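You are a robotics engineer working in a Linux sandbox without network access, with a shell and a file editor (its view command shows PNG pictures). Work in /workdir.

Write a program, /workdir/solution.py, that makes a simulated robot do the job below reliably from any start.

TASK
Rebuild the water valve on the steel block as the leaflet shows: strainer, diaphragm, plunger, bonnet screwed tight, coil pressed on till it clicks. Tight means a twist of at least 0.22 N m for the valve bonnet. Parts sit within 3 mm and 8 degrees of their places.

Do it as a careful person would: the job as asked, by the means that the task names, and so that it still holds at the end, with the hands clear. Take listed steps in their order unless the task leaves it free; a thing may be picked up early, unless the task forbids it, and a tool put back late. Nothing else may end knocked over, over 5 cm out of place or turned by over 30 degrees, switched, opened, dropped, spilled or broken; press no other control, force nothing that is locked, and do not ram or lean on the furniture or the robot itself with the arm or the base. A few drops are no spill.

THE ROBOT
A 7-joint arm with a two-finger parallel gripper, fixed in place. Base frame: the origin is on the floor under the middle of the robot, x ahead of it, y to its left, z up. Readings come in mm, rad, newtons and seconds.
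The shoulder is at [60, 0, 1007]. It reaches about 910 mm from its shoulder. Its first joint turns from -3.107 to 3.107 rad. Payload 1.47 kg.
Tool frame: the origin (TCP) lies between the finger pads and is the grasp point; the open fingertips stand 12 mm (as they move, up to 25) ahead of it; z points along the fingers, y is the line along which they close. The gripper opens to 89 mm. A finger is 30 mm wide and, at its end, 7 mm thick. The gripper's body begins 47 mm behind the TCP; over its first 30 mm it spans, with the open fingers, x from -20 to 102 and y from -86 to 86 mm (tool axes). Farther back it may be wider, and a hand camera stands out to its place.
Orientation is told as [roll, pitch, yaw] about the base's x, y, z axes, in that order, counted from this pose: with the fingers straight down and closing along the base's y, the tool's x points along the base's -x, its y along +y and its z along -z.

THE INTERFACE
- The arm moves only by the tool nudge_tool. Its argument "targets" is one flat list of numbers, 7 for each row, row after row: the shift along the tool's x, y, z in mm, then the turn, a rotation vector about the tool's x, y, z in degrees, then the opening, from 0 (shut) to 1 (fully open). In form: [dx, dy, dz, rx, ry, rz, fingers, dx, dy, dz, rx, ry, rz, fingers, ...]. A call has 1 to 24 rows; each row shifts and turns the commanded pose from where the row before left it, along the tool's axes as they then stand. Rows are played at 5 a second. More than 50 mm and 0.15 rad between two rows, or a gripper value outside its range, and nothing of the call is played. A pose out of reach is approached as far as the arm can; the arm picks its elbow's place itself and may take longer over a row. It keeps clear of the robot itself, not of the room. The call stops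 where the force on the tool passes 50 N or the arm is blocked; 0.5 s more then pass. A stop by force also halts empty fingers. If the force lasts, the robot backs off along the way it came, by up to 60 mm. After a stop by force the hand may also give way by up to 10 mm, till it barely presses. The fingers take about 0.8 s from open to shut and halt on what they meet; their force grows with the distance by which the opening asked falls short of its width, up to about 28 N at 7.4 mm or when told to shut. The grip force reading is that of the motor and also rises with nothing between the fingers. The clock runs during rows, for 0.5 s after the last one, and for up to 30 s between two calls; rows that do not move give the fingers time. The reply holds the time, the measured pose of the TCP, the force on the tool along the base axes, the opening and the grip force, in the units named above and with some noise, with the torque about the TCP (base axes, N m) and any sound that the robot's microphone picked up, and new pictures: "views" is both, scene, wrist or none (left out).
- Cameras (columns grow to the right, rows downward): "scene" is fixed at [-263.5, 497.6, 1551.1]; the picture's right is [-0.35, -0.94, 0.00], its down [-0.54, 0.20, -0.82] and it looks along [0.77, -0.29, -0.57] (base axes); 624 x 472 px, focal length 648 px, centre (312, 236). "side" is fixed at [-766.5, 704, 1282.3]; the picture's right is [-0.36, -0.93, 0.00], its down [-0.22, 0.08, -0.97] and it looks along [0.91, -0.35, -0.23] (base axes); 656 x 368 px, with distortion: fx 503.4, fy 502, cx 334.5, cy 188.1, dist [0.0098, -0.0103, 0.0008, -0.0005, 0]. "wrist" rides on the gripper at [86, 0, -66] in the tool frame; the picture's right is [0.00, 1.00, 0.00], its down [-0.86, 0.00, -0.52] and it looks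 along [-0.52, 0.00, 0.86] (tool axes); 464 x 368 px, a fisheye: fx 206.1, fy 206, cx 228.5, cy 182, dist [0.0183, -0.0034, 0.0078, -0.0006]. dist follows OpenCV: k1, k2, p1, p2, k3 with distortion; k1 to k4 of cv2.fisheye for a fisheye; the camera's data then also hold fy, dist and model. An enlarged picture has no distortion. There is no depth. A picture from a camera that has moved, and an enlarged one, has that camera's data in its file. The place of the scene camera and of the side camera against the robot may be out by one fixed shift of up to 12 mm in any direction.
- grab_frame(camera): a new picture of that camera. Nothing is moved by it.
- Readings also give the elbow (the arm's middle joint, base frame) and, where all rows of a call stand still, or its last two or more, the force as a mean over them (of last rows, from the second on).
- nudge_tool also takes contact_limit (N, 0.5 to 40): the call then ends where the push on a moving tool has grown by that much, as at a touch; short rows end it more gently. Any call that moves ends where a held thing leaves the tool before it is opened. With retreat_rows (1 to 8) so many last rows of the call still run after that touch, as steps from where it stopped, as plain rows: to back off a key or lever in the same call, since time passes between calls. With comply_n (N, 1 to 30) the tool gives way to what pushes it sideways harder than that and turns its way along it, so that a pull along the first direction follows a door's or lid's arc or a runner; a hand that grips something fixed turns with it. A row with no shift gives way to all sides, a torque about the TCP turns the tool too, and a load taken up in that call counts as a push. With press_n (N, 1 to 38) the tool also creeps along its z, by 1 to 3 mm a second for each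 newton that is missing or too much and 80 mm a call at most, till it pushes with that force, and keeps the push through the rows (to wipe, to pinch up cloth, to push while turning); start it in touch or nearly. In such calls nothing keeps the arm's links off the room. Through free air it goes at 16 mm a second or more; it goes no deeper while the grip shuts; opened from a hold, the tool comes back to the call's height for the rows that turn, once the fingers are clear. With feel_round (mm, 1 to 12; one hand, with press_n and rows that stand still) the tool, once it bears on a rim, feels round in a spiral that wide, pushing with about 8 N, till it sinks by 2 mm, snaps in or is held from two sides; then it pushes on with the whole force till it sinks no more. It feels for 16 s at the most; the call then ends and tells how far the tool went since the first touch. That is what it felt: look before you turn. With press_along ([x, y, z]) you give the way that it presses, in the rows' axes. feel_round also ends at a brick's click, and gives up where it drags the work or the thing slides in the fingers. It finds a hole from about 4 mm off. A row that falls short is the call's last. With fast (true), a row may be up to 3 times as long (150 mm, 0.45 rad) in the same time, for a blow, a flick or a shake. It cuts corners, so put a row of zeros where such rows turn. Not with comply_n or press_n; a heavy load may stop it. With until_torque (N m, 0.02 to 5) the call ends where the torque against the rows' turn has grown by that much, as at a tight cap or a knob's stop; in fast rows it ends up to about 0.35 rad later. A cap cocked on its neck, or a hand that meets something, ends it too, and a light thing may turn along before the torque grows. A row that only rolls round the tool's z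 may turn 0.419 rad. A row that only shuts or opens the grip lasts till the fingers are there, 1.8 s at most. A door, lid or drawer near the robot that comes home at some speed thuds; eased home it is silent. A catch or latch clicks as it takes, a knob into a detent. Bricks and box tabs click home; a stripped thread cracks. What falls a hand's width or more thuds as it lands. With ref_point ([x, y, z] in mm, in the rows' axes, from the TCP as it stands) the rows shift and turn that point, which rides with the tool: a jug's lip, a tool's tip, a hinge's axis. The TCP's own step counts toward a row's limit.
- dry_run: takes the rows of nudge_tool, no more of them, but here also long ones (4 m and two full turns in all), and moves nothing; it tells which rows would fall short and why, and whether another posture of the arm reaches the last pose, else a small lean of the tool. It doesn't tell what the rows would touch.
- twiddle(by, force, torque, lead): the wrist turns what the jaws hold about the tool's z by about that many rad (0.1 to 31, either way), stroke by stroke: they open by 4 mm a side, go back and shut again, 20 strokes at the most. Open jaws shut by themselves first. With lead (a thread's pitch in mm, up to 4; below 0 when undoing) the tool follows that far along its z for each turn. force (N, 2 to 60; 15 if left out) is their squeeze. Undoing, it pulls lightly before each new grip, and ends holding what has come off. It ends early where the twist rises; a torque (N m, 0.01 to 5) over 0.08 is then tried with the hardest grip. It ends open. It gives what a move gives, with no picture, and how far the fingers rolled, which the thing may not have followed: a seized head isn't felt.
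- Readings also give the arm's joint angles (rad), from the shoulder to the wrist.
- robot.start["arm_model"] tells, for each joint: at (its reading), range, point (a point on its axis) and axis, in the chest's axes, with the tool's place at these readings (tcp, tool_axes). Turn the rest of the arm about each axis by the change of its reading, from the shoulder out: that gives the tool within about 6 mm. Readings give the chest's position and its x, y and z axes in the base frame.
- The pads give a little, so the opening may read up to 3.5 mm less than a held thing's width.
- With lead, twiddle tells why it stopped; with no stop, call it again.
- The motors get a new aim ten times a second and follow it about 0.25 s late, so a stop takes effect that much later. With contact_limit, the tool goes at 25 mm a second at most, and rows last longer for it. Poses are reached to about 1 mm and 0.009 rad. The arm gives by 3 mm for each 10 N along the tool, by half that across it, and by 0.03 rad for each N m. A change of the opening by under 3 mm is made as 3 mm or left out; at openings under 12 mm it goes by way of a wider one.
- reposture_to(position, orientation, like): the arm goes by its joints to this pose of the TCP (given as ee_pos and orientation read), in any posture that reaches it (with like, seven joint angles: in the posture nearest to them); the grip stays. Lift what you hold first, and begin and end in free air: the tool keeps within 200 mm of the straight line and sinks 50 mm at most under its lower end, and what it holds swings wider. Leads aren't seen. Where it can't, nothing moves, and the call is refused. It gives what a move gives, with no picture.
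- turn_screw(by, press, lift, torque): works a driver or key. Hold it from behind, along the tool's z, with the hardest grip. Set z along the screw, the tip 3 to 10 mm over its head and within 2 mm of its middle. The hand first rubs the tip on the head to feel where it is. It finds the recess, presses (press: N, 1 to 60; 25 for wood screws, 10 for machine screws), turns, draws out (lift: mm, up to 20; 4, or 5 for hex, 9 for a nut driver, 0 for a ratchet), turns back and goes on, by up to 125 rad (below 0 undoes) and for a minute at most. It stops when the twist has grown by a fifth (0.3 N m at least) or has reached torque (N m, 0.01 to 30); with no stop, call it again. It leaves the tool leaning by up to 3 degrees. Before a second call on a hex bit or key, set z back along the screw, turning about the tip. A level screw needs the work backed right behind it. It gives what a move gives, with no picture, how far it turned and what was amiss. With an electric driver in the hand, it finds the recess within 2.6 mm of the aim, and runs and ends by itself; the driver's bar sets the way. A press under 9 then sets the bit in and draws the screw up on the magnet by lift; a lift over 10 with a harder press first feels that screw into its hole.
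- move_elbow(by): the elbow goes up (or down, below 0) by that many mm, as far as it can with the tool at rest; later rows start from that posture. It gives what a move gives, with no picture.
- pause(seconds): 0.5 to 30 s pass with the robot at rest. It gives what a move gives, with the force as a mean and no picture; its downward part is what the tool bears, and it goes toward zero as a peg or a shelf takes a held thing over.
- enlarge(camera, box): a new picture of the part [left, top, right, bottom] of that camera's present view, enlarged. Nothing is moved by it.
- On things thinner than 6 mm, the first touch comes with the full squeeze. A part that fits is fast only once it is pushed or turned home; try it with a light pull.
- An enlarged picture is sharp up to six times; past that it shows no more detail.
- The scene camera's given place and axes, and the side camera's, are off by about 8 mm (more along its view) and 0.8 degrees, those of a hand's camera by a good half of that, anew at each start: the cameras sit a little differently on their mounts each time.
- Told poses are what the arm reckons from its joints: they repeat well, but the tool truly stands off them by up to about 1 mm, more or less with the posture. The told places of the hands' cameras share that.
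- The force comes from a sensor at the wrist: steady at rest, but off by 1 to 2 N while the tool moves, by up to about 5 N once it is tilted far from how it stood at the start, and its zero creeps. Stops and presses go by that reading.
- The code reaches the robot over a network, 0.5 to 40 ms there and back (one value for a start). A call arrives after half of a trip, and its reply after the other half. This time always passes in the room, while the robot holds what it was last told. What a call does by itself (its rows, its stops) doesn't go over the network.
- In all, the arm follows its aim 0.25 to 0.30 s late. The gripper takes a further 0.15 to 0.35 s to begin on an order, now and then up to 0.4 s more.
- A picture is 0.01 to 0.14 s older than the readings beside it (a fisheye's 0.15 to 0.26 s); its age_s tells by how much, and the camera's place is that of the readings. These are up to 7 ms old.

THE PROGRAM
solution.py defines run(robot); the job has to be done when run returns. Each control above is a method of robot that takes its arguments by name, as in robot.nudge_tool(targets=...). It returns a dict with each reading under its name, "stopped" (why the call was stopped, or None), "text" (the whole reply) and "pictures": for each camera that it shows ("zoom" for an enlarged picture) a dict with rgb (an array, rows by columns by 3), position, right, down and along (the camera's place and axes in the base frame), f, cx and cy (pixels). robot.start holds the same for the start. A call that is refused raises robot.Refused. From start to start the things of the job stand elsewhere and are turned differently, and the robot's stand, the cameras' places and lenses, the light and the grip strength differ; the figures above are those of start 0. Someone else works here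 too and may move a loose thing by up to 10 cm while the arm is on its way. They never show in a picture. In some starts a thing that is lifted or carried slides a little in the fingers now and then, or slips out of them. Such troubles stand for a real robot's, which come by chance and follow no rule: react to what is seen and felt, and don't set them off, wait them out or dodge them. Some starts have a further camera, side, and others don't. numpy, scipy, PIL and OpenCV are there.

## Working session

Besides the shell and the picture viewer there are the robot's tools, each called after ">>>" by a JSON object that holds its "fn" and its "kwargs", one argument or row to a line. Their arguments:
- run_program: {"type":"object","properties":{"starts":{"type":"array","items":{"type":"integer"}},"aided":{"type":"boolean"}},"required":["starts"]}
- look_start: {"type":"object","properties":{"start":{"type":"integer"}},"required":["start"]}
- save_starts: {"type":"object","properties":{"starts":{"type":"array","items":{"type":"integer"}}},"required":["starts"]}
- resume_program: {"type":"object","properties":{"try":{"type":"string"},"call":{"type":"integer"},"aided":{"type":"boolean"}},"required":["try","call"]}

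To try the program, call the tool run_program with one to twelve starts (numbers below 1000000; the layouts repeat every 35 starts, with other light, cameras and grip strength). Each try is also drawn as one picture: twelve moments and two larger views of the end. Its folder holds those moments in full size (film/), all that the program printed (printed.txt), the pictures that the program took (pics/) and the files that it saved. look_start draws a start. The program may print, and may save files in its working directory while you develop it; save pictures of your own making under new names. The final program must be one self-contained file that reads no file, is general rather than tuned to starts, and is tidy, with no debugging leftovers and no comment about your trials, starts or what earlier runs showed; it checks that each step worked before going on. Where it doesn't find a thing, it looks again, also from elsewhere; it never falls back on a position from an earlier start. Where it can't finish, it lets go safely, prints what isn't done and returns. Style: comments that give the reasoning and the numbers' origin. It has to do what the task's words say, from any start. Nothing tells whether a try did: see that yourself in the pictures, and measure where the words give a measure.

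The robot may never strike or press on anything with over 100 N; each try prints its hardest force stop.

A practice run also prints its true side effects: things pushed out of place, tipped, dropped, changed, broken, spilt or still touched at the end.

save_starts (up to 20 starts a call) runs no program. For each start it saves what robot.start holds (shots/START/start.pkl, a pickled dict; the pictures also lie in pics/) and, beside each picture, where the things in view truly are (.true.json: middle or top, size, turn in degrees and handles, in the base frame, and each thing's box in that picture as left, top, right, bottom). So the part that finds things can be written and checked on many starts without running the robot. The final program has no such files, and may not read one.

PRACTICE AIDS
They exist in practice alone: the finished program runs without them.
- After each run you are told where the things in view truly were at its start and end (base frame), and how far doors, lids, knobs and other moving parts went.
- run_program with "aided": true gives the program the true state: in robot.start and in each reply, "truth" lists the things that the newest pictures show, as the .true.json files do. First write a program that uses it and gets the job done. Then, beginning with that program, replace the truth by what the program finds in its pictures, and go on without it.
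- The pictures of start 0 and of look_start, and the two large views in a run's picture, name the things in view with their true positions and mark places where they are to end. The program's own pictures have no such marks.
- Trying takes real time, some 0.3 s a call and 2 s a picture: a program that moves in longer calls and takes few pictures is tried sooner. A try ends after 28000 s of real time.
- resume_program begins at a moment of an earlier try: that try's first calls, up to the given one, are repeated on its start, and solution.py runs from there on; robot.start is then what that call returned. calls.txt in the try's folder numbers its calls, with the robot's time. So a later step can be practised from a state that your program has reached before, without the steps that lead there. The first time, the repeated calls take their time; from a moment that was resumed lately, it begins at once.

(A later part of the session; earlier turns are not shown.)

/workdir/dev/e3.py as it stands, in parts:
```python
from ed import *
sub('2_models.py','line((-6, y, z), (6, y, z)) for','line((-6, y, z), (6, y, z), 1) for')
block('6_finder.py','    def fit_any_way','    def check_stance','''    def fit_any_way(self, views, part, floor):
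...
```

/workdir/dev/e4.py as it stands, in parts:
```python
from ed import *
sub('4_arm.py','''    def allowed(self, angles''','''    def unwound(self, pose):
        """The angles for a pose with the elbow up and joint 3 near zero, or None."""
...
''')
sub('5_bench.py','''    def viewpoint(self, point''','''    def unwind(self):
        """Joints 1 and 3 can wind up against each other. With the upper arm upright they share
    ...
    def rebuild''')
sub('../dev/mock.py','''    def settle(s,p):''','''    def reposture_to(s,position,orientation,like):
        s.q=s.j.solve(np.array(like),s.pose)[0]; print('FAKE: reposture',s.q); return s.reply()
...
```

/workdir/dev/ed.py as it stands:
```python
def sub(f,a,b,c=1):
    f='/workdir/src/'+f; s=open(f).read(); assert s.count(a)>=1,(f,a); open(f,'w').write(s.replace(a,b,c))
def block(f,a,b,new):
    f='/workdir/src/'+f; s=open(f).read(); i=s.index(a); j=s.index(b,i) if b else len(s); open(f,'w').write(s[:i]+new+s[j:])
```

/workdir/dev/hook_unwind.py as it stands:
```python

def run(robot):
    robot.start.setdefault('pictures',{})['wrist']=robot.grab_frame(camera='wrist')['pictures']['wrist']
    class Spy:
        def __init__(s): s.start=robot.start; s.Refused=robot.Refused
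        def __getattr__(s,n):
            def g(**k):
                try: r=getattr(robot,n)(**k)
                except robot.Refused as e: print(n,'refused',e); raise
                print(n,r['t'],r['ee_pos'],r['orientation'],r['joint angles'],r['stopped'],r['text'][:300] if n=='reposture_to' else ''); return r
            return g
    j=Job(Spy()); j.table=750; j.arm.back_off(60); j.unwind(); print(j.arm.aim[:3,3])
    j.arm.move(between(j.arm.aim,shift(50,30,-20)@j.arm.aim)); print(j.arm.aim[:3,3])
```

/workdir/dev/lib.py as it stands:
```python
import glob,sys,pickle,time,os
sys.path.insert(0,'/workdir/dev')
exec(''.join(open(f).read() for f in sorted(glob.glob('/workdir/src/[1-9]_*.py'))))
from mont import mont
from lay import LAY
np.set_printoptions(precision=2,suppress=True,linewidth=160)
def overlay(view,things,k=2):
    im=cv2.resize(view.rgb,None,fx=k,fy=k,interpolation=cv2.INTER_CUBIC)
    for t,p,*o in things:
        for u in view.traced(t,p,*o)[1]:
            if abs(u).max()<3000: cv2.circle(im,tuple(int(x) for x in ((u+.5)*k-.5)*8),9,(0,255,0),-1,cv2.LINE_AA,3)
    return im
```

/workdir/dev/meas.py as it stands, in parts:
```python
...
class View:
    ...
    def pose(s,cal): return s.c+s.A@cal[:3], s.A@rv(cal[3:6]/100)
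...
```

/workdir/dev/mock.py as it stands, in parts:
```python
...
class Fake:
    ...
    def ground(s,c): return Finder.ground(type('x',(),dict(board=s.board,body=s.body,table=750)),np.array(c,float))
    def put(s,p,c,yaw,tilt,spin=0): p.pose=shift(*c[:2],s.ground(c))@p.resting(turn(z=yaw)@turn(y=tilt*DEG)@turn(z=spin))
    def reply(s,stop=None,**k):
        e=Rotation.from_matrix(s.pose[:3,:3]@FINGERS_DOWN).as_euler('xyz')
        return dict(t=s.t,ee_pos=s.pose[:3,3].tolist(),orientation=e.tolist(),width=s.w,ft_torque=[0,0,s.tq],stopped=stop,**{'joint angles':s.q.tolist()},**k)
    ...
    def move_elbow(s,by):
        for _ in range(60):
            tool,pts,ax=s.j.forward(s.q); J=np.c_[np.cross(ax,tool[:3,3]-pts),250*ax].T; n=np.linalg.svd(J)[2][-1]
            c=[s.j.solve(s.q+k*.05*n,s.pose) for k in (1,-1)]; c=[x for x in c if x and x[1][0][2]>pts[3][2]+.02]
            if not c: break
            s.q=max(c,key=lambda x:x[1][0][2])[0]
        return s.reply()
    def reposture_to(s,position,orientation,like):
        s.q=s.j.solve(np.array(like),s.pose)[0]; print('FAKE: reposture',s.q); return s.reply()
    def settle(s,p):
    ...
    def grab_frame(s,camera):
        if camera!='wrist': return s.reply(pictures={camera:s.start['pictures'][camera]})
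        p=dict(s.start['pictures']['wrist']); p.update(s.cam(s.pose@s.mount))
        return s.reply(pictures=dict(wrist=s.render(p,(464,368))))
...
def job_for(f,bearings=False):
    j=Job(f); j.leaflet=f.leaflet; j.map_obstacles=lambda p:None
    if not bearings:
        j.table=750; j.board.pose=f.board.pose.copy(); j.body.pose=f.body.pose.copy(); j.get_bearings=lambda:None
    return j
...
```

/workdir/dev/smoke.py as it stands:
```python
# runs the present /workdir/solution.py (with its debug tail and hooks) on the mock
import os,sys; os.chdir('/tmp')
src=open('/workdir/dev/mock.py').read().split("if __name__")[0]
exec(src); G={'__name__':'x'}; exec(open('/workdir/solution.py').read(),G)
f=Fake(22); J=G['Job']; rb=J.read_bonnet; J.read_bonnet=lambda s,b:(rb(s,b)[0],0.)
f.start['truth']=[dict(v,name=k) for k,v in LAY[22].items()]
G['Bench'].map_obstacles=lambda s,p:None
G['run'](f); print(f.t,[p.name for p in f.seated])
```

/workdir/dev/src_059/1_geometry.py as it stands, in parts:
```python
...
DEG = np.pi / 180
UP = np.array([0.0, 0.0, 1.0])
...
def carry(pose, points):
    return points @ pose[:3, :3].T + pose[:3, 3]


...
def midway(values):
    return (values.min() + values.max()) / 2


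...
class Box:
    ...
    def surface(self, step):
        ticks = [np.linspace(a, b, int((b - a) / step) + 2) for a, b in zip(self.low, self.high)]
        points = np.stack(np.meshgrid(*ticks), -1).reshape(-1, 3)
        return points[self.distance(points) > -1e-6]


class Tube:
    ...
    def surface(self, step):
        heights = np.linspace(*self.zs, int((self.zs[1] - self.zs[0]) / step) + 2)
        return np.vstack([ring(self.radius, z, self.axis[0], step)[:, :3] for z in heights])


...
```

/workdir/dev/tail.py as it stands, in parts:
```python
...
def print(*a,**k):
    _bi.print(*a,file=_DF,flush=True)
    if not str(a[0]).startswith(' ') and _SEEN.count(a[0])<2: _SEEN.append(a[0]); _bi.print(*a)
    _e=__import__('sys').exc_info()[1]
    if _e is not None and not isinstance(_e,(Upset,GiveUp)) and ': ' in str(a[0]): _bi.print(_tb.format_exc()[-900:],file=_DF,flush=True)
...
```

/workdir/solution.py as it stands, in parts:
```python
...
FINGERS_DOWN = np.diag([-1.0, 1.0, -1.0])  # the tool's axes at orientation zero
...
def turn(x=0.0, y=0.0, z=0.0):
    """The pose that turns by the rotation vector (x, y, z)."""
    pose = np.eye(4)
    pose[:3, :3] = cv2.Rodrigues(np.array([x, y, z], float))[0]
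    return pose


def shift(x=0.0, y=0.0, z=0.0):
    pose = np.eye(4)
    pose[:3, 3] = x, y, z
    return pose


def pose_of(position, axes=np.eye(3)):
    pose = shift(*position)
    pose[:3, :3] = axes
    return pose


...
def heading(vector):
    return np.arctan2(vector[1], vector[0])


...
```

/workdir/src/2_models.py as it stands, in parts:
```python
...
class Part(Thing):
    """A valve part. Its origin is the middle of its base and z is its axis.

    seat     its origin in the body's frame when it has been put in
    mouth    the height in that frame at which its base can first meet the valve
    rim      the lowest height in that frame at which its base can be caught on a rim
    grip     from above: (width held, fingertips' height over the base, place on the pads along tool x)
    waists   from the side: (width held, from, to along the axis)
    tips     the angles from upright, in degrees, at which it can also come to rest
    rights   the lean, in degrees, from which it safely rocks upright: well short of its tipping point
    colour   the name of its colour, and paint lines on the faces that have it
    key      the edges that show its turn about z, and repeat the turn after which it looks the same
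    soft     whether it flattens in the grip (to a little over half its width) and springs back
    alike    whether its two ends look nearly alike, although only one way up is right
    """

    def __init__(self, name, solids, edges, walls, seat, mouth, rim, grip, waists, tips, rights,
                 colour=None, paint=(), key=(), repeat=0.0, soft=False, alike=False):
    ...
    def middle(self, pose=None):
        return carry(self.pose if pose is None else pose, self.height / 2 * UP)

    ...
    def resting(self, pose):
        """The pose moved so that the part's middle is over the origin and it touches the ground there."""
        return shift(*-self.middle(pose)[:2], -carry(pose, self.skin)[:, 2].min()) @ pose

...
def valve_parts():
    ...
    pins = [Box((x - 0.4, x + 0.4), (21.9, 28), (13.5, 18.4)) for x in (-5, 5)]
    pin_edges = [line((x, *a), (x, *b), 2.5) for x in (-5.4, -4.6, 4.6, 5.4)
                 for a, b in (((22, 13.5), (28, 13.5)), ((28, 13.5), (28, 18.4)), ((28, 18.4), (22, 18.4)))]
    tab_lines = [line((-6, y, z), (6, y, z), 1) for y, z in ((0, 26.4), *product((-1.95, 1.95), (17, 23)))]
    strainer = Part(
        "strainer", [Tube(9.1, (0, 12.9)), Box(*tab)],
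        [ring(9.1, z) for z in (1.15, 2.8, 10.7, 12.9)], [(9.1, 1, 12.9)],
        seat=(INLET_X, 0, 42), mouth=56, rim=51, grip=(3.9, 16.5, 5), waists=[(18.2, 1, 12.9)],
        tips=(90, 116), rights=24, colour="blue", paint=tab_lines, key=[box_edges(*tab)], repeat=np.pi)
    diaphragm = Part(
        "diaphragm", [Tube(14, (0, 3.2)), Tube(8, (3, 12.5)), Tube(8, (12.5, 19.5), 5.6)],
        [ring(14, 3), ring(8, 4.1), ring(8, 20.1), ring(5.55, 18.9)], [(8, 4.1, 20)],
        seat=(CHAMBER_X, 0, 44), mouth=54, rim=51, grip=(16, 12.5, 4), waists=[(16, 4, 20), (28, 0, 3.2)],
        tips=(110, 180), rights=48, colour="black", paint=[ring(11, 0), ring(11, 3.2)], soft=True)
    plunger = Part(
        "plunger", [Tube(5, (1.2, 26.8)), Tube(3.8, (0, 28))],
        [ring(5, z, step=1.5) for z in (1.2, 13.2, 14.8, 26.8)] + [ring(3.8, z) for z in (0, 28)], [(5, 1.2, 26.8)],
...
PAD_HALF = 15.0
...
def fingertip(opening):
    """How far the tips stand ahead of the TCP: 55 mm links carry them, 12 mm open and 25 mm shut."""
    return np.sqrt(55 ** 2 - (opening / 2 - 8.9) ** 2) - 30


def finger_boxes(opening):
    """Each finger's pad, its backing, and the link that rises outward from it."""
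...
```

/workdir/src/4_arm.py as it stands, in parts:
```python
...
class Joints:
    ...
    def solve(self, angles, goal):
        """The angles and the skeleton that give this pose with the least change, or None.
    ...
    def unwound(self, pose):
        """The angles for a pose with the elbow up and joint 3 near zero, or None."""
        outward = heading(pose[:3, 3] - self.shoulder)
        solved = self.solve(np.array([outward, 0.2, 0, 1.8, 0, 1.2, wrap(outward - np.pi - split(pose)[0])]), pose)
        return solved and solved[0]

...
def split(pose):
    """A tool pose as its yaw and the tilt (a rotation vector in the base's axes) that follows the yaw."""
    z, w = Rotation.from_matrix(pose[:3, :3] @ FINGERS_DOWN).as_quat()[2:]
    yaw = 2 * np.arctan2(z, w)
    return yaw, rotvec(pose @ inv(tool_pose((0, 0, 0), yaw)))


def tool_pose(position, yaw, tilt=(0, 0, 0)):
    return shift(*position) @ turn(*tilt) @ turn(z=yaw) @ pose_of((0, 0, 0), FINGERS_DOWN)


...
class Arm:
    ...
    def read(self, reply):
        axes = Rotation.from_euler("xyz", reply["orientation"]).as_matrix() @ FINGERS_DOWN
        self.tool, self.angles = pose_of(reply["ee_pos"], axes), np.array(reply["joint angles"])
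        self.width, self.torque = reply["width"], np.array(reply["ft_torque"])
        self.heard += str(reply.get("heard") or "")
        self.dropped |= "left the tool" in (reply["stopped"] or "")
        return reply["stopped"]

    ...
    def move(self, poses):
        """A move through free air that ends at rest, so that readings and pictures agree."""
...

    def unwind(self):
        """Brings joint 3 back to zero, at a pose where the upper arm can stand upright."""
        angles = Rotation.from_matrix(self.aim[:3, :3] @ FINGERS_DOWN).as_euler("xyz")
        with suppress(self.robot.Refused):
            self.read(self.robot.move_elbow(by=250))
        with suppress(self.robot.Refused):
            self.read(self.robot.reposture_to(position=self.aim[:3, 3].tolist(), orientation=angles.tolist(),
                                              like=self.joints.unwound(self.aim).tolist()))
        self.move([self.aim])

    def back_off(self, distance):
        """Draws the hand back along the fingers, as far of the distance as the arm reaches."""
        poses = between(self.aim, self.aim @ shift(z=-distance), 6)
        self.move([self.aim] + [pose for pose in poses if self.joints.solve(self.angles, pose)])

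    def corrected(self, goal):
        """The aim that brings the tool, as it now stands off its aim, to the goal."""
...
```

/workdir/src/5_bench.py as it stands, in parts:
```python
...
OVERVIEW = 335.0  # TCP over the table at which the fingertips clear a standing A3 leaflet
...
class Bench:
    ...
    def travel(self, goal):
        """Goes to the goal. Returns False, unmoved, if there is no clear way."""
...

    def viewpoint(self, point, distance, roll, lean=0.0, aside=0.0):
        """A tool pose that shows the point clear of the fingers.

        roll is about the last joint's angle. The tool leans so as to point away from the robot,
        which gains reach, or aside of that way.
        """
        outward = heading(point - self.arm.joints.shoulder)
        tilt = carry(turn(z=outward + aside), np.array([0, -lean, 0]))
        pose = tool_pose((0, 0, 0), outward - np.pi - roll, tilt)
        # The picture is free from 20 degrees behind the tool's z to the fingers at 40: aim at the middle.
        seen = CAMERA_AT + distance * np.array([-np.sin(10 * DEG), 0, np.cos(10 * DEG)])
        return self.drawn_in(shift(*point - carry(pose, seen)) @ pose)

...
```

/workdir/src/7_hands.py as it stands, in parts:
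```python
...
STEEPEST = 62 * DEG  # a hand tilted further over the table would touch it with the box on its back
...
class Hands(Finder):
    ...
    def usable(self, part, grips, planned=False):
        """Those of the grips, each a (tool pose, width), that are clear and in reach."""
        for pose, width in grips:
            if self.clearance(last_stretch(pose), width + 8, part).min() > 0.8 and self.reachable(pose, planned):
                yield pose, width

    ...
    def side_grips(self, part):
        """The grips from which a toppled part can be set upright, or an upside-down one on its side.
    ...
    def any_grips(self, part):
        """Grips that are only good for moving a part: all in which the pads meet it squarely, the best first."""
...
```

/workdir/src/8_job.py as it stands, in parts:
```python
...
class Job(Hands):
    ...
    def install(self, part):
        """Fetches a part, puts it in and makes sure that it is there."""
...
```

>>> {"fn": "resume_program", "kwargs": {
  "try": "063_start219",
  "call": 553,
  "aided": true
}}

```text
start 219: the program ran to its end; ended at 854 s after 6 calls; force stops 0; side effects: none; picture: runs/064_start219/film.png
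truly, at the start (base frame, mm): water valve body middle [331.0, 452.0, 778.0], turned -144.0 degrees; inlet strainer middle [445.0, 306.0, 771.0], turned 14.0 degrees; valve diaphragm middle [502.0, 283.0, 768.0], turned -39.0 degrees; valve plunger middle [548.0, 245.0, 772.0], turned -39.0 degrees; valve bonnet middle [507.0, 359.0, 786.0], turned -39.0 degrees; solenoid coil middle [573.0, 306.0, 772.0], turned -39.0 degrees; valve parts board middle [524.0, 309.0, 757.0], turned -39.0 degrees
truly, at the end (base frame, mm): water valve body middle [321.0, 446.0, 778.0], turned -160.0 degrees; inlet strainer middle [360.0, 460.0, 805.0], turned 21.0 degrees; valve bonnet middle [302.0, 439.0, 822.0], turned 87.0 degrees; solenoid coil middle [573.0, 305.0, 772.0], turned -30.0 degrees; valve parts board middle [524.0, 309.0, 757.0], turned -39.0 degrees
0 [ 0.54 -0.01 -0.    1.63  0.    1.53  2.  ] 846.0 [464.5, 241.4, 1114.4] [-1.831, 0.014, 2.374, 1.628, -0.007, 1.525, 2.009] rque: [0.01, -0.09, -0.01]
width: 45.3
finger_force: 0.0
joint angles: [-1.831, 0.014, 2.374, 1.628, -0.007, 1.525, 2.009]
elbow: [104.1, 22.9, 1300.0]
chest position: [0.0, 0.1, 1007.1]
chest axes: [[1.0, 0.0, 0.0], [0.0, 1.0, 0.0], [0.0, 0.0, 1.0]]
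40 [ 0.54  0.13 -0.    1.45  0.    1.56  2.  ] 849.4 [498.5, 261.5, 1115.3] [0.497, 0.136, 0.044, 1.45, -0.002, 1.559, 2.004] 
-40 [ 0.54 -0.15 -0.    1.78  0.    1.51  2.  ] 850.5 [429.6, 220.9, 1114.6] [0.487, -0.154, 0.045, 1.784, 0.007, 1.508, 1.997] 
100 [ 0.54  0.39 -0.    1.11  0.    1.65  2.  ] 852.1 [550.1, 292.4, 1115.1] [0.497, 0.387, 0.058, 1.108, -0.021, 1.648, 2.014] 
-100 [ 0.54 -0.35 -0.    1.97  0.    1.53  2.  ] 853.8 [378.1, 189.0, 1114.9] [0.466, -0.351, 0.054, 1.967, 0.023, 1.527, 1.979]
```

```bash
cd /workdir/dev; cat > e5.py <<'P'
from ed import *
block('4_arm.py','    def unwind(self)','    def back_off','''    def reposture(self, goal):
        """Raises the elbow, and goes by the joints to the goal in the unwound posture."""
        angles = Rotation.from_matrix(goal[:3, :3] @ FINGERS_DOWN).as_euler("xyz")
        with suppress(self.robot.Refused):
            self.read(self.robot.move_elbow(by=250))
        with suppress(self.robot.Refused):
            self.read(self.robot.reposture_to(position=goal[:3, 3].tolist(), orientation=angles.tolist(),
                                              like=self.joints.unwound(goal).tolist()))
            self.aim = goal
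        self.move([self.aim])

''')
block('5_bench.py','    def unwind(self)','    def viewpoint','''    def unwind(self):
        """Joints 1 and 3 can wind up against each other.

        With the upper arm upright they share one axis. So from there, high over the table,
        they unwind on a short way inward while the rest of the arm hardly moves.
        """
        arm, shoulder = self.arm, self.arm.joints.shoulder
        if abs(arm.angles[2]) > 0.8:
            outward, roll = heading(arm.aim[:3, 3] - shoulder), np.clip(arm.angles[6], -2, 2)
            foot = shift(*shoulder[:2], self.table + OVERVIEW + 30) @ turn(z=outward)
            poses = [foot @ tool_pose((radius, 0, 0), -np.pi - roll) for radius in range(340, 560, 10)]
            upright = np.argmin([abs(arm.joints.unwound(pose)[1]) for pose in poses])
            if self.travel(poses[upright]):
                arm.reposture(poses[max(upright - 5, 0)])

''')
sub('../dev/mock.py','s.q=s.j.solve(np.array(like),s.pose)[0];','s.pose=pose_of(position,Rotation.from_euler("xyz",orientation).as_matrix()@FINGERS_DOWN); s.q=s.j.solve(np.array(like),s.pose)[0];')
P
python3 e5.py; cd ..; ./build.sh; cat dev/hook_unwind.py >> solution.py
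```

```text
(no output)
```

>>> {"fn": "resume_program", "kwargs": {
  "try": "059_start219",
  "call": 548,
  "aided": true
}}

```text
start 219: the program ran to its end; ended at 849 s after 8 calls; force stops 0; side effects: none; picture: runs/065_start219/film.png
truly, at the start (base frame, mm): water valve body middle [331.0, 452.0, 778.0], turned -144.0 degrees; inlet strainer middle [445.0, 306.0, 771.0], turned 14.0 degrees; valve diaphragm middle [502.0, 283.0, 768.0], turned -39.0 degrees; valve plunger middle [548.0, 245.0, 772.0], turned -39.0 degrees; valve bonnet middle [507.0, 359.0, 786.0], turned -39.0 degrees; solenoid coil middle [573.0, 306.0, 772.0], turned -39.0 degrees; valve parts board middle [524.0, 309.0, 757.0], turned -39.0 degrees
truly, at the end (base frame, mm): water valve body middle [321.0, 446.0, 778.0], turned -160.0 degrees; inlet strainer middle [360.0, 460.0, 805.0], turned 21.0 degrees; valve bonnet middle [302.0, 439.0, 822.0], turned 87.0 degrees; solenoid coil middle [573.0, 305.0, 772.0], turned -30.0 degrees; valve parts board middle [524.0, 309.0, 757.0], turned -39.0 degrees
nudge_tool 838.0 [569.7, 302.7, 882.4] [-0.005, 0.0, 1.051] [-2.101, -0.574, 2.512, 1.621, 0.37, 1.066, 2.398] None 
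nudge_tool 840.6 [464.4, 238.6, 1115.1] [0.005, -0.003, 1.677] [-1.911, 0.017, 2.45, 1.63, -0.007, 1.527, 2.004] None 
nudge_tool 841.8 [464.1, 240.9, 1115.3] [-0.003, -0.002, 1.677] [-1.906, 0.023, 2.454, 1.637, -0.014, 1.517, 2.012] None 
move_elbow 842.6 [464.2, 241.0, 1115.2] [-0.003, -0.002, 1.677] [-1.906, 0.023, 2.454, 1.637, -0.014, 1.517, 2.012] None 
reposture_to 846.2 [421.4, 214.8, 1115.0] [0.003, 0.003, 1.677] [0.499, -0.18, 0.033, 1.808, 0.003, 1.517, 1.995] None t: 846.2
ee_pos: [421.4, 214.8, 1115.0]
orientation: [0.003, 0.003, 1.677]
wrist_force: [-0.3, -0.1, 0.4]
ft_torque: [0.01, -0.08, 0.0]
width: 45.3
finger_force: 0.0
joint angles: [0.499, -0.18, 0.033, 1.808, 0.003, 1.517, 1.995]
elbow: [59.0, 1.1, 1305.1]
chest position: [0.0, 0.1, 1007.1]
chest ax
nudge_tool 847.3 [421.2, 214.9, 1114.9] [0.004, 0.005, 1.679] [0.497, -0.18, 0.035, 1.81, 0.003, 1.517, 1.995] None 
[ 421.09802769  214.59525495 1115.        ]
nudge_tool 848.7 [471.4, 244.7, 1094.8] [0.0, 0.003, 1.679] [0.494, 0.007, 0.044, 1.667, -0.003, 1.47, 2.002] None 
[ 471.08503341  244.59457594 1095.        ]
```

```bash
cd /workdir; cat > dev/hook_resume2.py <<'P'

_run2=run
def run(robot):
    if not robot.start.get('pictures') or 'scene' not in robot.start['pictures']:
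        robot.start['pictures']=dict(wrist=robot.grab_frame(camera='wrist')['pictures']['wrist'],scene=robot.grab_frame(camera='scene')['pictures']['scene'])
    _run2(robot)
P
cat > dev/t87.py <<'P'
exec(open('/workdir/dev/mock.py').read().split("if __name__")[0])
rng=np.random.default_rng(int(sys.argv[1]))
for n in 31,3,9,22:
    f=Fake(n); j=job_for(f); p=f.parts[0]
    yaw=rng.uniform(0,6.28); c=p.middle()+np.r_[rng.uniform(-10,10,2),0]
    p.pose=shift(*c[:2],f.ground(c))@p.resting(turn(z=yaw)@turn(y=116*DEG)@turn(z=np.pi/2))
    for a,b in zip(j.parts,f.parts): a.pose=b.pose.copy()
    g=j.side_grips(j.parts[0]); print(n,p.middle(),len(g),len(list(j.usable(j.parts[0],g))))
    t=time.time()
    try: j.install(j.parts[0]); print('ok',f.t,time.time()-t)
    except Upset as e: print('upset',e,f.t)
P
cd dev; python3 t87.py 1; sed -n 50,75p ../runs/059_start241/calls.txt | tr '\n' ';'; echo;  sed -n 100,120p ../runs/059_start213/calls.txt | tr '\n' ';'
```

```text
31 [474.01 204.88 766.05] 0 0
upset the strainer does not rest as it seemed to 45.10000000000008
3 [535.24 315.47 758.05] 0 0
upset the strainer does not rest as it seemed to 55.800000000000196
9 [443.18 306.99 766.05] 0 0
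upset the strainer does not rest as it seemed to 47.50000000000011
22 [507.07 178.76 766.05] 0 0
upset the strainer does not rest as it seemed to 43.600000000000065
50 101.9 s nudge_tool;51 101.9 s enlarge;52 104.5 s nudge_tool;53 105.8 s nudge_tool;54 107.4 s nudge_tool;55 107.4 s enlarge;56 109.1 s nudge_tool;57 110.7 s nudge_tool;58 112.4 s nudge_tool;59 113.5 s nudge_tool;60 116.5 s nudge_tool;61 117.9 s nudge_tool;62 117.9 s enlarge;63 118.5 s enlarge;64 118.8 s enlarge;65 121.0 s enlarge;66 121.5 s enlarge;67 122.7 s enlarge;68 122.8 s enlarge;69 123.0 s enlarge;70 134.3 s enlarge;71 134.5 s enlarge;72 134.7 s enlarge;73 135.2 s enlarge;74 135.5 s enlarge;75 138.2 s enlarge;
100 169.8 s nudge_tool;101 169.8 s enlarge;102 172.3 s nudge_tool;103 173.9 s nudge_tool;104 175.6 s nudge_tool;105 175.6 s enlarge;106 177.4 s nudge_tool;107 180.1 s nudge_tool;108 181.9 s nudge_tool;109 183.0 s nudge_tool;110 186.0 s nudge_tool;111 187.4 s nudge_tool;112 187.4 s enlarge;113 187.5 s enlarge;114 189.4 s nudge_tool;115 189.4 s enlarge;116 189.4 s enlarge;117 192.8 s nudge_tool;118 192.9 s enlarge;119 193.0 s enlarge;120 195.3 s nudge_tool;
```

```bash
cd /workdir/dev; cat > t88.py <<'P'
exec(open('/workdir/dev/mock.py').read().split("if __name__")[0])
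f=Fake(22); j=job_for(f); part=j.parts[0]; c=f.parts[0].middle()
for tipd,spin in (90,0),(90,np.pi/2),(116,np.pi/2):
  part.pose=shift(*c[:2],758)@part.resting(turn(y=tipd*DEG)@turn(z=spin)); print('tip',tipd,spin,len(j.side_grips(part)),len(list(j.any_grips(part))))
  tip=tipd*DEG; ground=758; skin=carry(part.pose,part.skin); narrowest,low,high=part.waists[0]; bearing=0
  for lean in np.arange(0,55,10)*DEG:
    left=max(0,tip-lean-STEEPEST)
    waist=carry(part.pose,np.linspace(low,high,20)[:,None]*UP)
    axes=turn(z=bearing)@turn(y=lean)@turn(z=np.pi)@pose_of((0,0,0),FINGERS_DOWN)
    across=(skin-waist[0])[(low<=part.skin[:,2])&(part.skin[:,2]<=high)]@axes[:3,1]; width=np.ptp(across)
    fingers=np.vstack([box.surface(3.0) for box in finger_boxes(width+3)[::5]])
    upright=turn(y=left-tip); base=carry(upright,skin)[:,2].min(); out=[]
    for along in range(-24,25,4):
        pose=shift(*waist.mean(0))@axes@shift(along,midway(across),10-fingertip(width))
        pose=pose@shift(z=min(0,carry(pose,fingers)[:,2].min()-ground-1.5)/np.cos(lean))
        x,_,z=carry(inv(pose),waist).T
        held=np.mean((np.abs(x)<PAD_HALF-1)&(z<fingertip(width)-1.5))*(high-low)
        spare=carry(upright@pose,fingers)[:,2].min()-base
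        out.append(f'{held:4.1f}/{spare:5.1f}')
    print(f'  lean {lean/DEG:.0f} left {left/DEG:.0f}',*out)
P
python3 t88.py
```

```text
tip 90 0 12 1224
  lean 0 left 28  0.0/-27.6  0.0/-24.1  4.2/-20.5  7.7/-17.0 11.9/-13.5 11.9/ -9.9 11.9/ -6.4 11.9/ -2.9 11.9/  0.7  7.7/  4.2  4.2/  7.7  0.0/ 11.3  0.0/ 14.8
  lean 10 left 18  0.0/-29.4  0.0/-25.5  4.2/-21.7  7.7/-17.8 11.9/-13.9 11.9/-10.1 11.9/ -6.2 11.9/ -2.3 11.9/  1.5  7.7/  5.4  4.2/  9.2  0.0/ 13.1  0.0/ 17.0
  lean 20 left 8  0.0/-31.0  0.0/-27.4  4.2/-23.2  7.7/-19.0 11.9/-14.8 11.9/-10.5  8.9/ -6.3  5.4/ -2.1  1.2/  2.1  0.0/  6.3  0.0/ 10.5  0.0/ 14.7  0.0/ 19.0
  lean 30 left 0  0.0/-31.8  0.0/-28.3  3.6/-24.6  8.3/-20.0 11.9/-15.3  7.7/-10.7  3.6/ -6.1  0.0/ -1.5  0.0/  3.1  0.0/  7.8  0.0/ 12.4  0.0/ 17.0  0.0/ 21.6
  lean 40 left 0  0.0/-29.3  0.0/-26.3  3.6/-23.2  8.3/-18.5  9.5/-13.3  4.8/ -8.0  0.0/ -2.8  0.0/  2.4  0.0/  7.6  0.0/ 12.8  0.0/ 18.1  0.0/ 23.3  0.0/ 28.5
  lean 50 left 0  0.0/-25.8  0.0/-23.2  3.0/-20.6  8.9/-16.7  8.3/-10.5  2.4/ -4.3  0.0/  1.9  0.0/  8.2  0.0/ 14.4  0.0/ 20.6  0.0/ 26.8  0.0/ 33.1  0.0/ 39.3
tip 90 1.5707963267948966 12 1034
  lean 0 left 28  0.0/-27.6  0.0/-24.1  4.2/-20.5  7.7/-17.0 11.9/-13.5 11.9/ -9.9 11.9/ -6.4 11.9/ -2.9 11.9/  0.7  7.7/  4.2  4.2/  7.7  0.0/ 11.3  0.0/ 14.8
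  lean 10 left 18  0.0/-29.4  0.0/-25.5  4.2/-21.7  7.7/-17.8 11.9/-13.9 11.9/-10.1 11.9/ -6.2 11.9/ -2.3 11.9/  1.5  7.7/  5.4  4.2/  9.2  0.0/ 13.1  0.0/ 17.0
  lean 20 left 8  0.0/-31.0  0.0/-27.4  4.2/-23.2  7.7/-19.0 11.9/-14.8 11.9/-10.5  8.9/ -6.3  5.4/ -2.1  1.2/  2.1  0.0/  6.3  0.0/ 10.5  0.0/ 14.7  0.0/ 19.0
  lean 30 left 0  0.0/-31.8  0.0/-28.3  3.6/-24.6  8.3/-20.0 11.9/-15.3  7.7/-10.7  3.6/ -6.1  0.0/ -1.5  0.0/  3.1  0.0/  7.8  0.0/ 12.4  0.0/ 17.0  0.0/ 21.6
  lean 40 left 0  0.0/-29.3  0.0/-26.3  3.6/-23.2  8.3/-18.5  9.5/-13.3  4.8/ -8.0  0.0/ -2.8  0.0/  2.4  0.0/  7.6  0.0/ 12.8  0.0/ 18.1  0.0/ 23.3  0.0/ 28.5
  lean 50 left 0  0.0/-25.8  0.0/-23.2  3.0/-20.6  8.9/-16.7  8.3/-10.5  2.4/ -4.3  0.0/  1.9  0.0/  8.2  0.0/ 14.4  0.0/ 20.6  0.0/ 26.8  0.0/ 33.1  0.0/ 39.3
tip 116 1.5707963267948966 0 514
  lean 0 left 54  0.0/-27.3  0.0/-23.8  3.6/-20.3  8.3/-16.8 11.9/-13.2 11.9/ -9.7 11.9/ -6.2 11.9/ -2.6 11.9/  0.9  8.3/  4.4  3.6/  8.0  0.0/ 11.5  0.0/ 15.0
  lean 10 left 44  0.0/-27.8  0.0/-24.3  4.2/-20.6  7.7/-16.7 11.9/-12.8 11.9/ -9.0 11.9/ -5.1 11.9/ -1.2 11.9/  2.6  7.7/  6.5  4.2/ 10.3  0.0/ 14.2  0.0/ 18.1
  lean 20 left 34  0.0/-28.3  0.0/-24.7  4.2/-21.2  7.7/-17.1 11.9/-12.9 11.9/ -8.7 11.9/ -4.5 11.9/ -0.3  6.5/  4.0  0.0/  8.2  0.0/ 12.4  0.0/ 16.6  0.0/ 20.8
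  lean 30 left 24  0.0/-29.1  0.0/-25.5  4.2/-22.0  7.7/-18.0 11.9/-13.4 11.9/ -8.8 11.9/ -4.2  0.0/  0.5  0.0/  5.1  0.0/  9.7  0.0/ 14.3  0.0/ 18.9  0.0/ 23.5
  lean 40 left 14  0.0/-30.2  0.0/-26.6  4.2/-23.1  7.7/-19.4 11.9/-14.3 11.3/ -9.2  0.0/ -4.1  0.0/  1.0  0.0/  6.1  0.0/ 11.2  0.0/ 16.3  0.0/ 21.5  0.0/ 26.6
  lean 50 left 4  0.0/-31.5  0.0/-28.0  4.2/-24.5  7.7/-21.0 11.9/-15.6  5.4/ -9.8  0.0/ -4.1  0.0/  1.7  0.0/  7.5  0.0/ 13.2  0.0/ 19.0  0.0/ 24.8  0.0/ 30.6
```

```bash
cd /workdir/dev; python3 - <<'P'
from ed import *
sub('2_models.py','tips=(90, 116), rights=24','tips=(90, 116), rights=35')
sub('2_models.py','safely rocks upright: well short of its tipping point','safely rocks upright: at least 10 short of its tipping point')
P
python3 t87.py 1; cd ..; ./build.sh dbg; cat dev/hook_resume2.py >> solution.py; python3 dev/smoke.py 2>&1 | tail -5
```

```text
31 [474.01 204.88 766.05] 2 0
upset the strainer does not rest as it seemed to 50.10000000000013
3 [535.24 315.47 758.05] 2 0
upset the strainer does not rest as it seemed to 55.800000000000196
9 [443.18 306.99 766.05] 2 0
upset the strainer does not rest as it seemed to 49.00000000000012
22 [507.07 178.76 766.05] 2 2
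ok 75.60000000000038 6.067744016647339
The valve is rebuilt.
real 34.94765377044678 robot 370.9999999999898
370.9999999999898 ['strainer', 'diaphragm', 'plunger', 'bonnet', 'coil']
```

```bash
cd /workdir/dev; python3 - <<'P'
from ed import *
sub('../dev/mock.py','''    def put(s,p,c,yaw,tilt,spin=0): p.pose=''','''    def put(s,p,c,yaw,tilt,spin=0):
        if p.name=='strainer' and tilt>100: spin=np.pi/2
        p.pose=''')
P
python3 t87.py 1
```

```text
31 [474.01 204.88 766.05] 2 0
ok 105.4000000000007 9.903659105300903
3 [535.24 315.47 758.05] 2 0
FAKE: hand in board 71 -2.1
FAKE: hand in board 72 -3.5
FAKE: hand in board 72 -4.9
ok 113.30000000000081 9.921260595321655
9 [443.18 306.99 766.05] 2 0
ok 106.90000000000073 8.894736051559448
22 [507.07 178.76 766.05] 2 2
ok 75.60000000000038 6.064497709274292
```

>>> {"fn": "resume_program", "kwargs": {
  "try": "059_start241",
  "call": 59,
  "aided": true
}}

```text
start 241: the program ran to its end; ended at 1071 s after 659 calls; force stops 0; side effects: none; picture: runs/066_start241/film.png
truly, at the start (base frame, mm): water valve body middle [463.0, 362.0, 778.0], turned -79.0 degrees; inlet strainer middle [465.0, 212.0, 771.0], turned -90.0 degrees; valve diaphragm middle [450.0, 159.0, 768.0], turned 12.0 degrees; valve plunger middle [509.0, 72.0, 772.0], turned 19.0 degrees; valve bonnet middle [527.0, 195.0, 786.0], turned -90.0 degrees; solenoid coil middle [528.0, 110.0, 772.0], turned -90.0 degrees
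truly, at the end (base frame, mm): water valve body middle [463.0, 362.0, 778.0], turned -79.0 degrees; inlet strainer middle [455.0, 403.0, 805.0], turned -78.0 degrees; valve diaphragm middle [467.0, 343.0, 804.0], turned -140.0 degrees; valve plunger middle [510.0, 72.0, 772.0], turned 27.0 degrees; valve bonnet middle [527.0, 195.0, 786.0], turned -90.0 degrees; solenoid coil middle [528.0, 110.0, 772.0], turned -90.0 degrees; water valve leaflet middle [712.0, 431.0, 883.0], turned -98.0 degrees; valve parts board middle [499.0, 150.0, 757.0], turned -90.0 degrees; spray bottle trigger middle [903.0, 650.0, 975.0], turned to -0.0 degrees (shut 0.0, open 20.0); dish sponge middle [935.0, 455.0, 766.0]
truly, parts that move: pizza box left lid wing turns from 90 (shut) to 0 (open) degrees: 0 at the start, 0 to 0 on the way, 0 at the end; spray bottle trigger turns from 0 (shut) to 20 (open) degrees: -0 at the start, -0 to -0 on the way, -0 at the end
fit the strainer: the strainer or its neighbour has moved
fit the strainer: the strainer is not where it was
fit the strainer: the strainer is not where it was
MOVED [531] diaphragm [450.0, 159.0, 768.0] -> [491.0, 130.0, 768.0] t0 tcp [454.1, 159.7, 846.8]
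fit the diaphragm: the diaphragm is not where it was
fit the diaphragm: the move was stopped (stopped in row 8: the held thing left the tool; the commanded pose is now the measured one)
fit the diaphragm: the move was stopped (stopped in row 11: the held thing left the tool; the commanded pose is now the measured one)
fit the plunger: the move was stopped (stopped in row 4: the held thing left the tool; the commanded pose is now the measured one)
fit the plunger: the plunger is not where it was
fit the plunger: there is no room to take the plunger
fit the plunger: there is no room to take the plunger
Stopped: 10 attempts to fit the plunger failed. Not done: fit the plunger, fit the bonnet, screw the bonnet tight, fit the coil, press the coil home, check the result, take the hand away.
real 1354.0863111019135 robot 1071.1
```

>>> {"fn": "resume_program", "kwargs": {
  "try": "059_start213",
  "call": 109,
  "aided": true
}}

```text
start 213: the program ran to its end; ended at 1656 s after 790 calls; force stops 0; side effects: wv coil on the floor; picture: runs/067_start213/film.png
truly, at the start (base frame, mm): water valve body middle [721.0, 209.0, 778.0], turned 137.0 degrees; inlet strainer middle [539.0, 317.0, 759.0], turned 1.0 degrees; valve diaphragm middle [491.0, 273.0, 768.0], turned -25.0 degrees; valve plunger middle [418.0, 237.0, 772.0], turned 79.0 degrees; valve bonnet middle [511.0, 193.0, 781.0], turned -13.0 degrees; solenoid coil middle [430.0, 189.0, 772.0], turned -27.0 degrees; valve parts board middle [488.0, 226.0, 757.0], turned 171.0 degrees; water valve leaflet middle [693.0, -10.0, 883.0], turned 179.0 degrees
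truly, at the end (base frame, mm): water valve body middle [721.0, 210.0, 778.0], turned 137.0 degrees; inlet strainer middle [752.0, 182.0, 805.0], turned -43.0 degrees; valve diaphragm middle [706.0, 224.0, 804.0], turned -32.0 degrees; valve plunger middle [706.0, 223.0, 821.0], turned 74.0 degrees; valve bonnet middle [706.0, 224.0, 822.0], turned -70.0 degrees; solenoid coil middle [180.0, 330.0, 14.0], turned -33.0 degrees; valve parts board middle [488.0, 226.0, 757.0], turned 171.0 degrees; water valve leaflet middle [693.0, -10.0, 883.0], turned 179.0 degrees
truly, parts that move: pizza box lid flap turns from 90 (shut) to 0 (open) degrees: 0 at the start, 0 to 0 on the way, 0 at the end; spray bottle trigger turns from 0 (shut) to 20 (open) degrees: -0 at the start, -0 to -0 on the way, -0 at the end
MOVED [349] bonnet [511.0, 193.0, 781.0] -> [532.0, 237.0, 781.0] t90 tcp [491.7, 269.6, 814.6]
fit the coil: the move was stopped (stopped in row 5: the held thing left the tool; the commanded pose is now the measured one)
fit the coil: the coil is not as it was in the fingers
fit the coil: the move was stopped (stopped in row 5: the held thing left the tool; the commanded pose is now the measured one)
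fit the coil: the move was stopped (stopped in row 4: the held thing left the tool; the commanded pose is now the measured one)
fit the coil: the coil is nowhere to be seen
fit the coil: the coil is nowhere to be seen
Stopped: 10 attempts to fit the coil failed. Not done: fit the coil, press the coil home, check the result, take the hand away.
real 2206.329750061035 robot 1655.5
```

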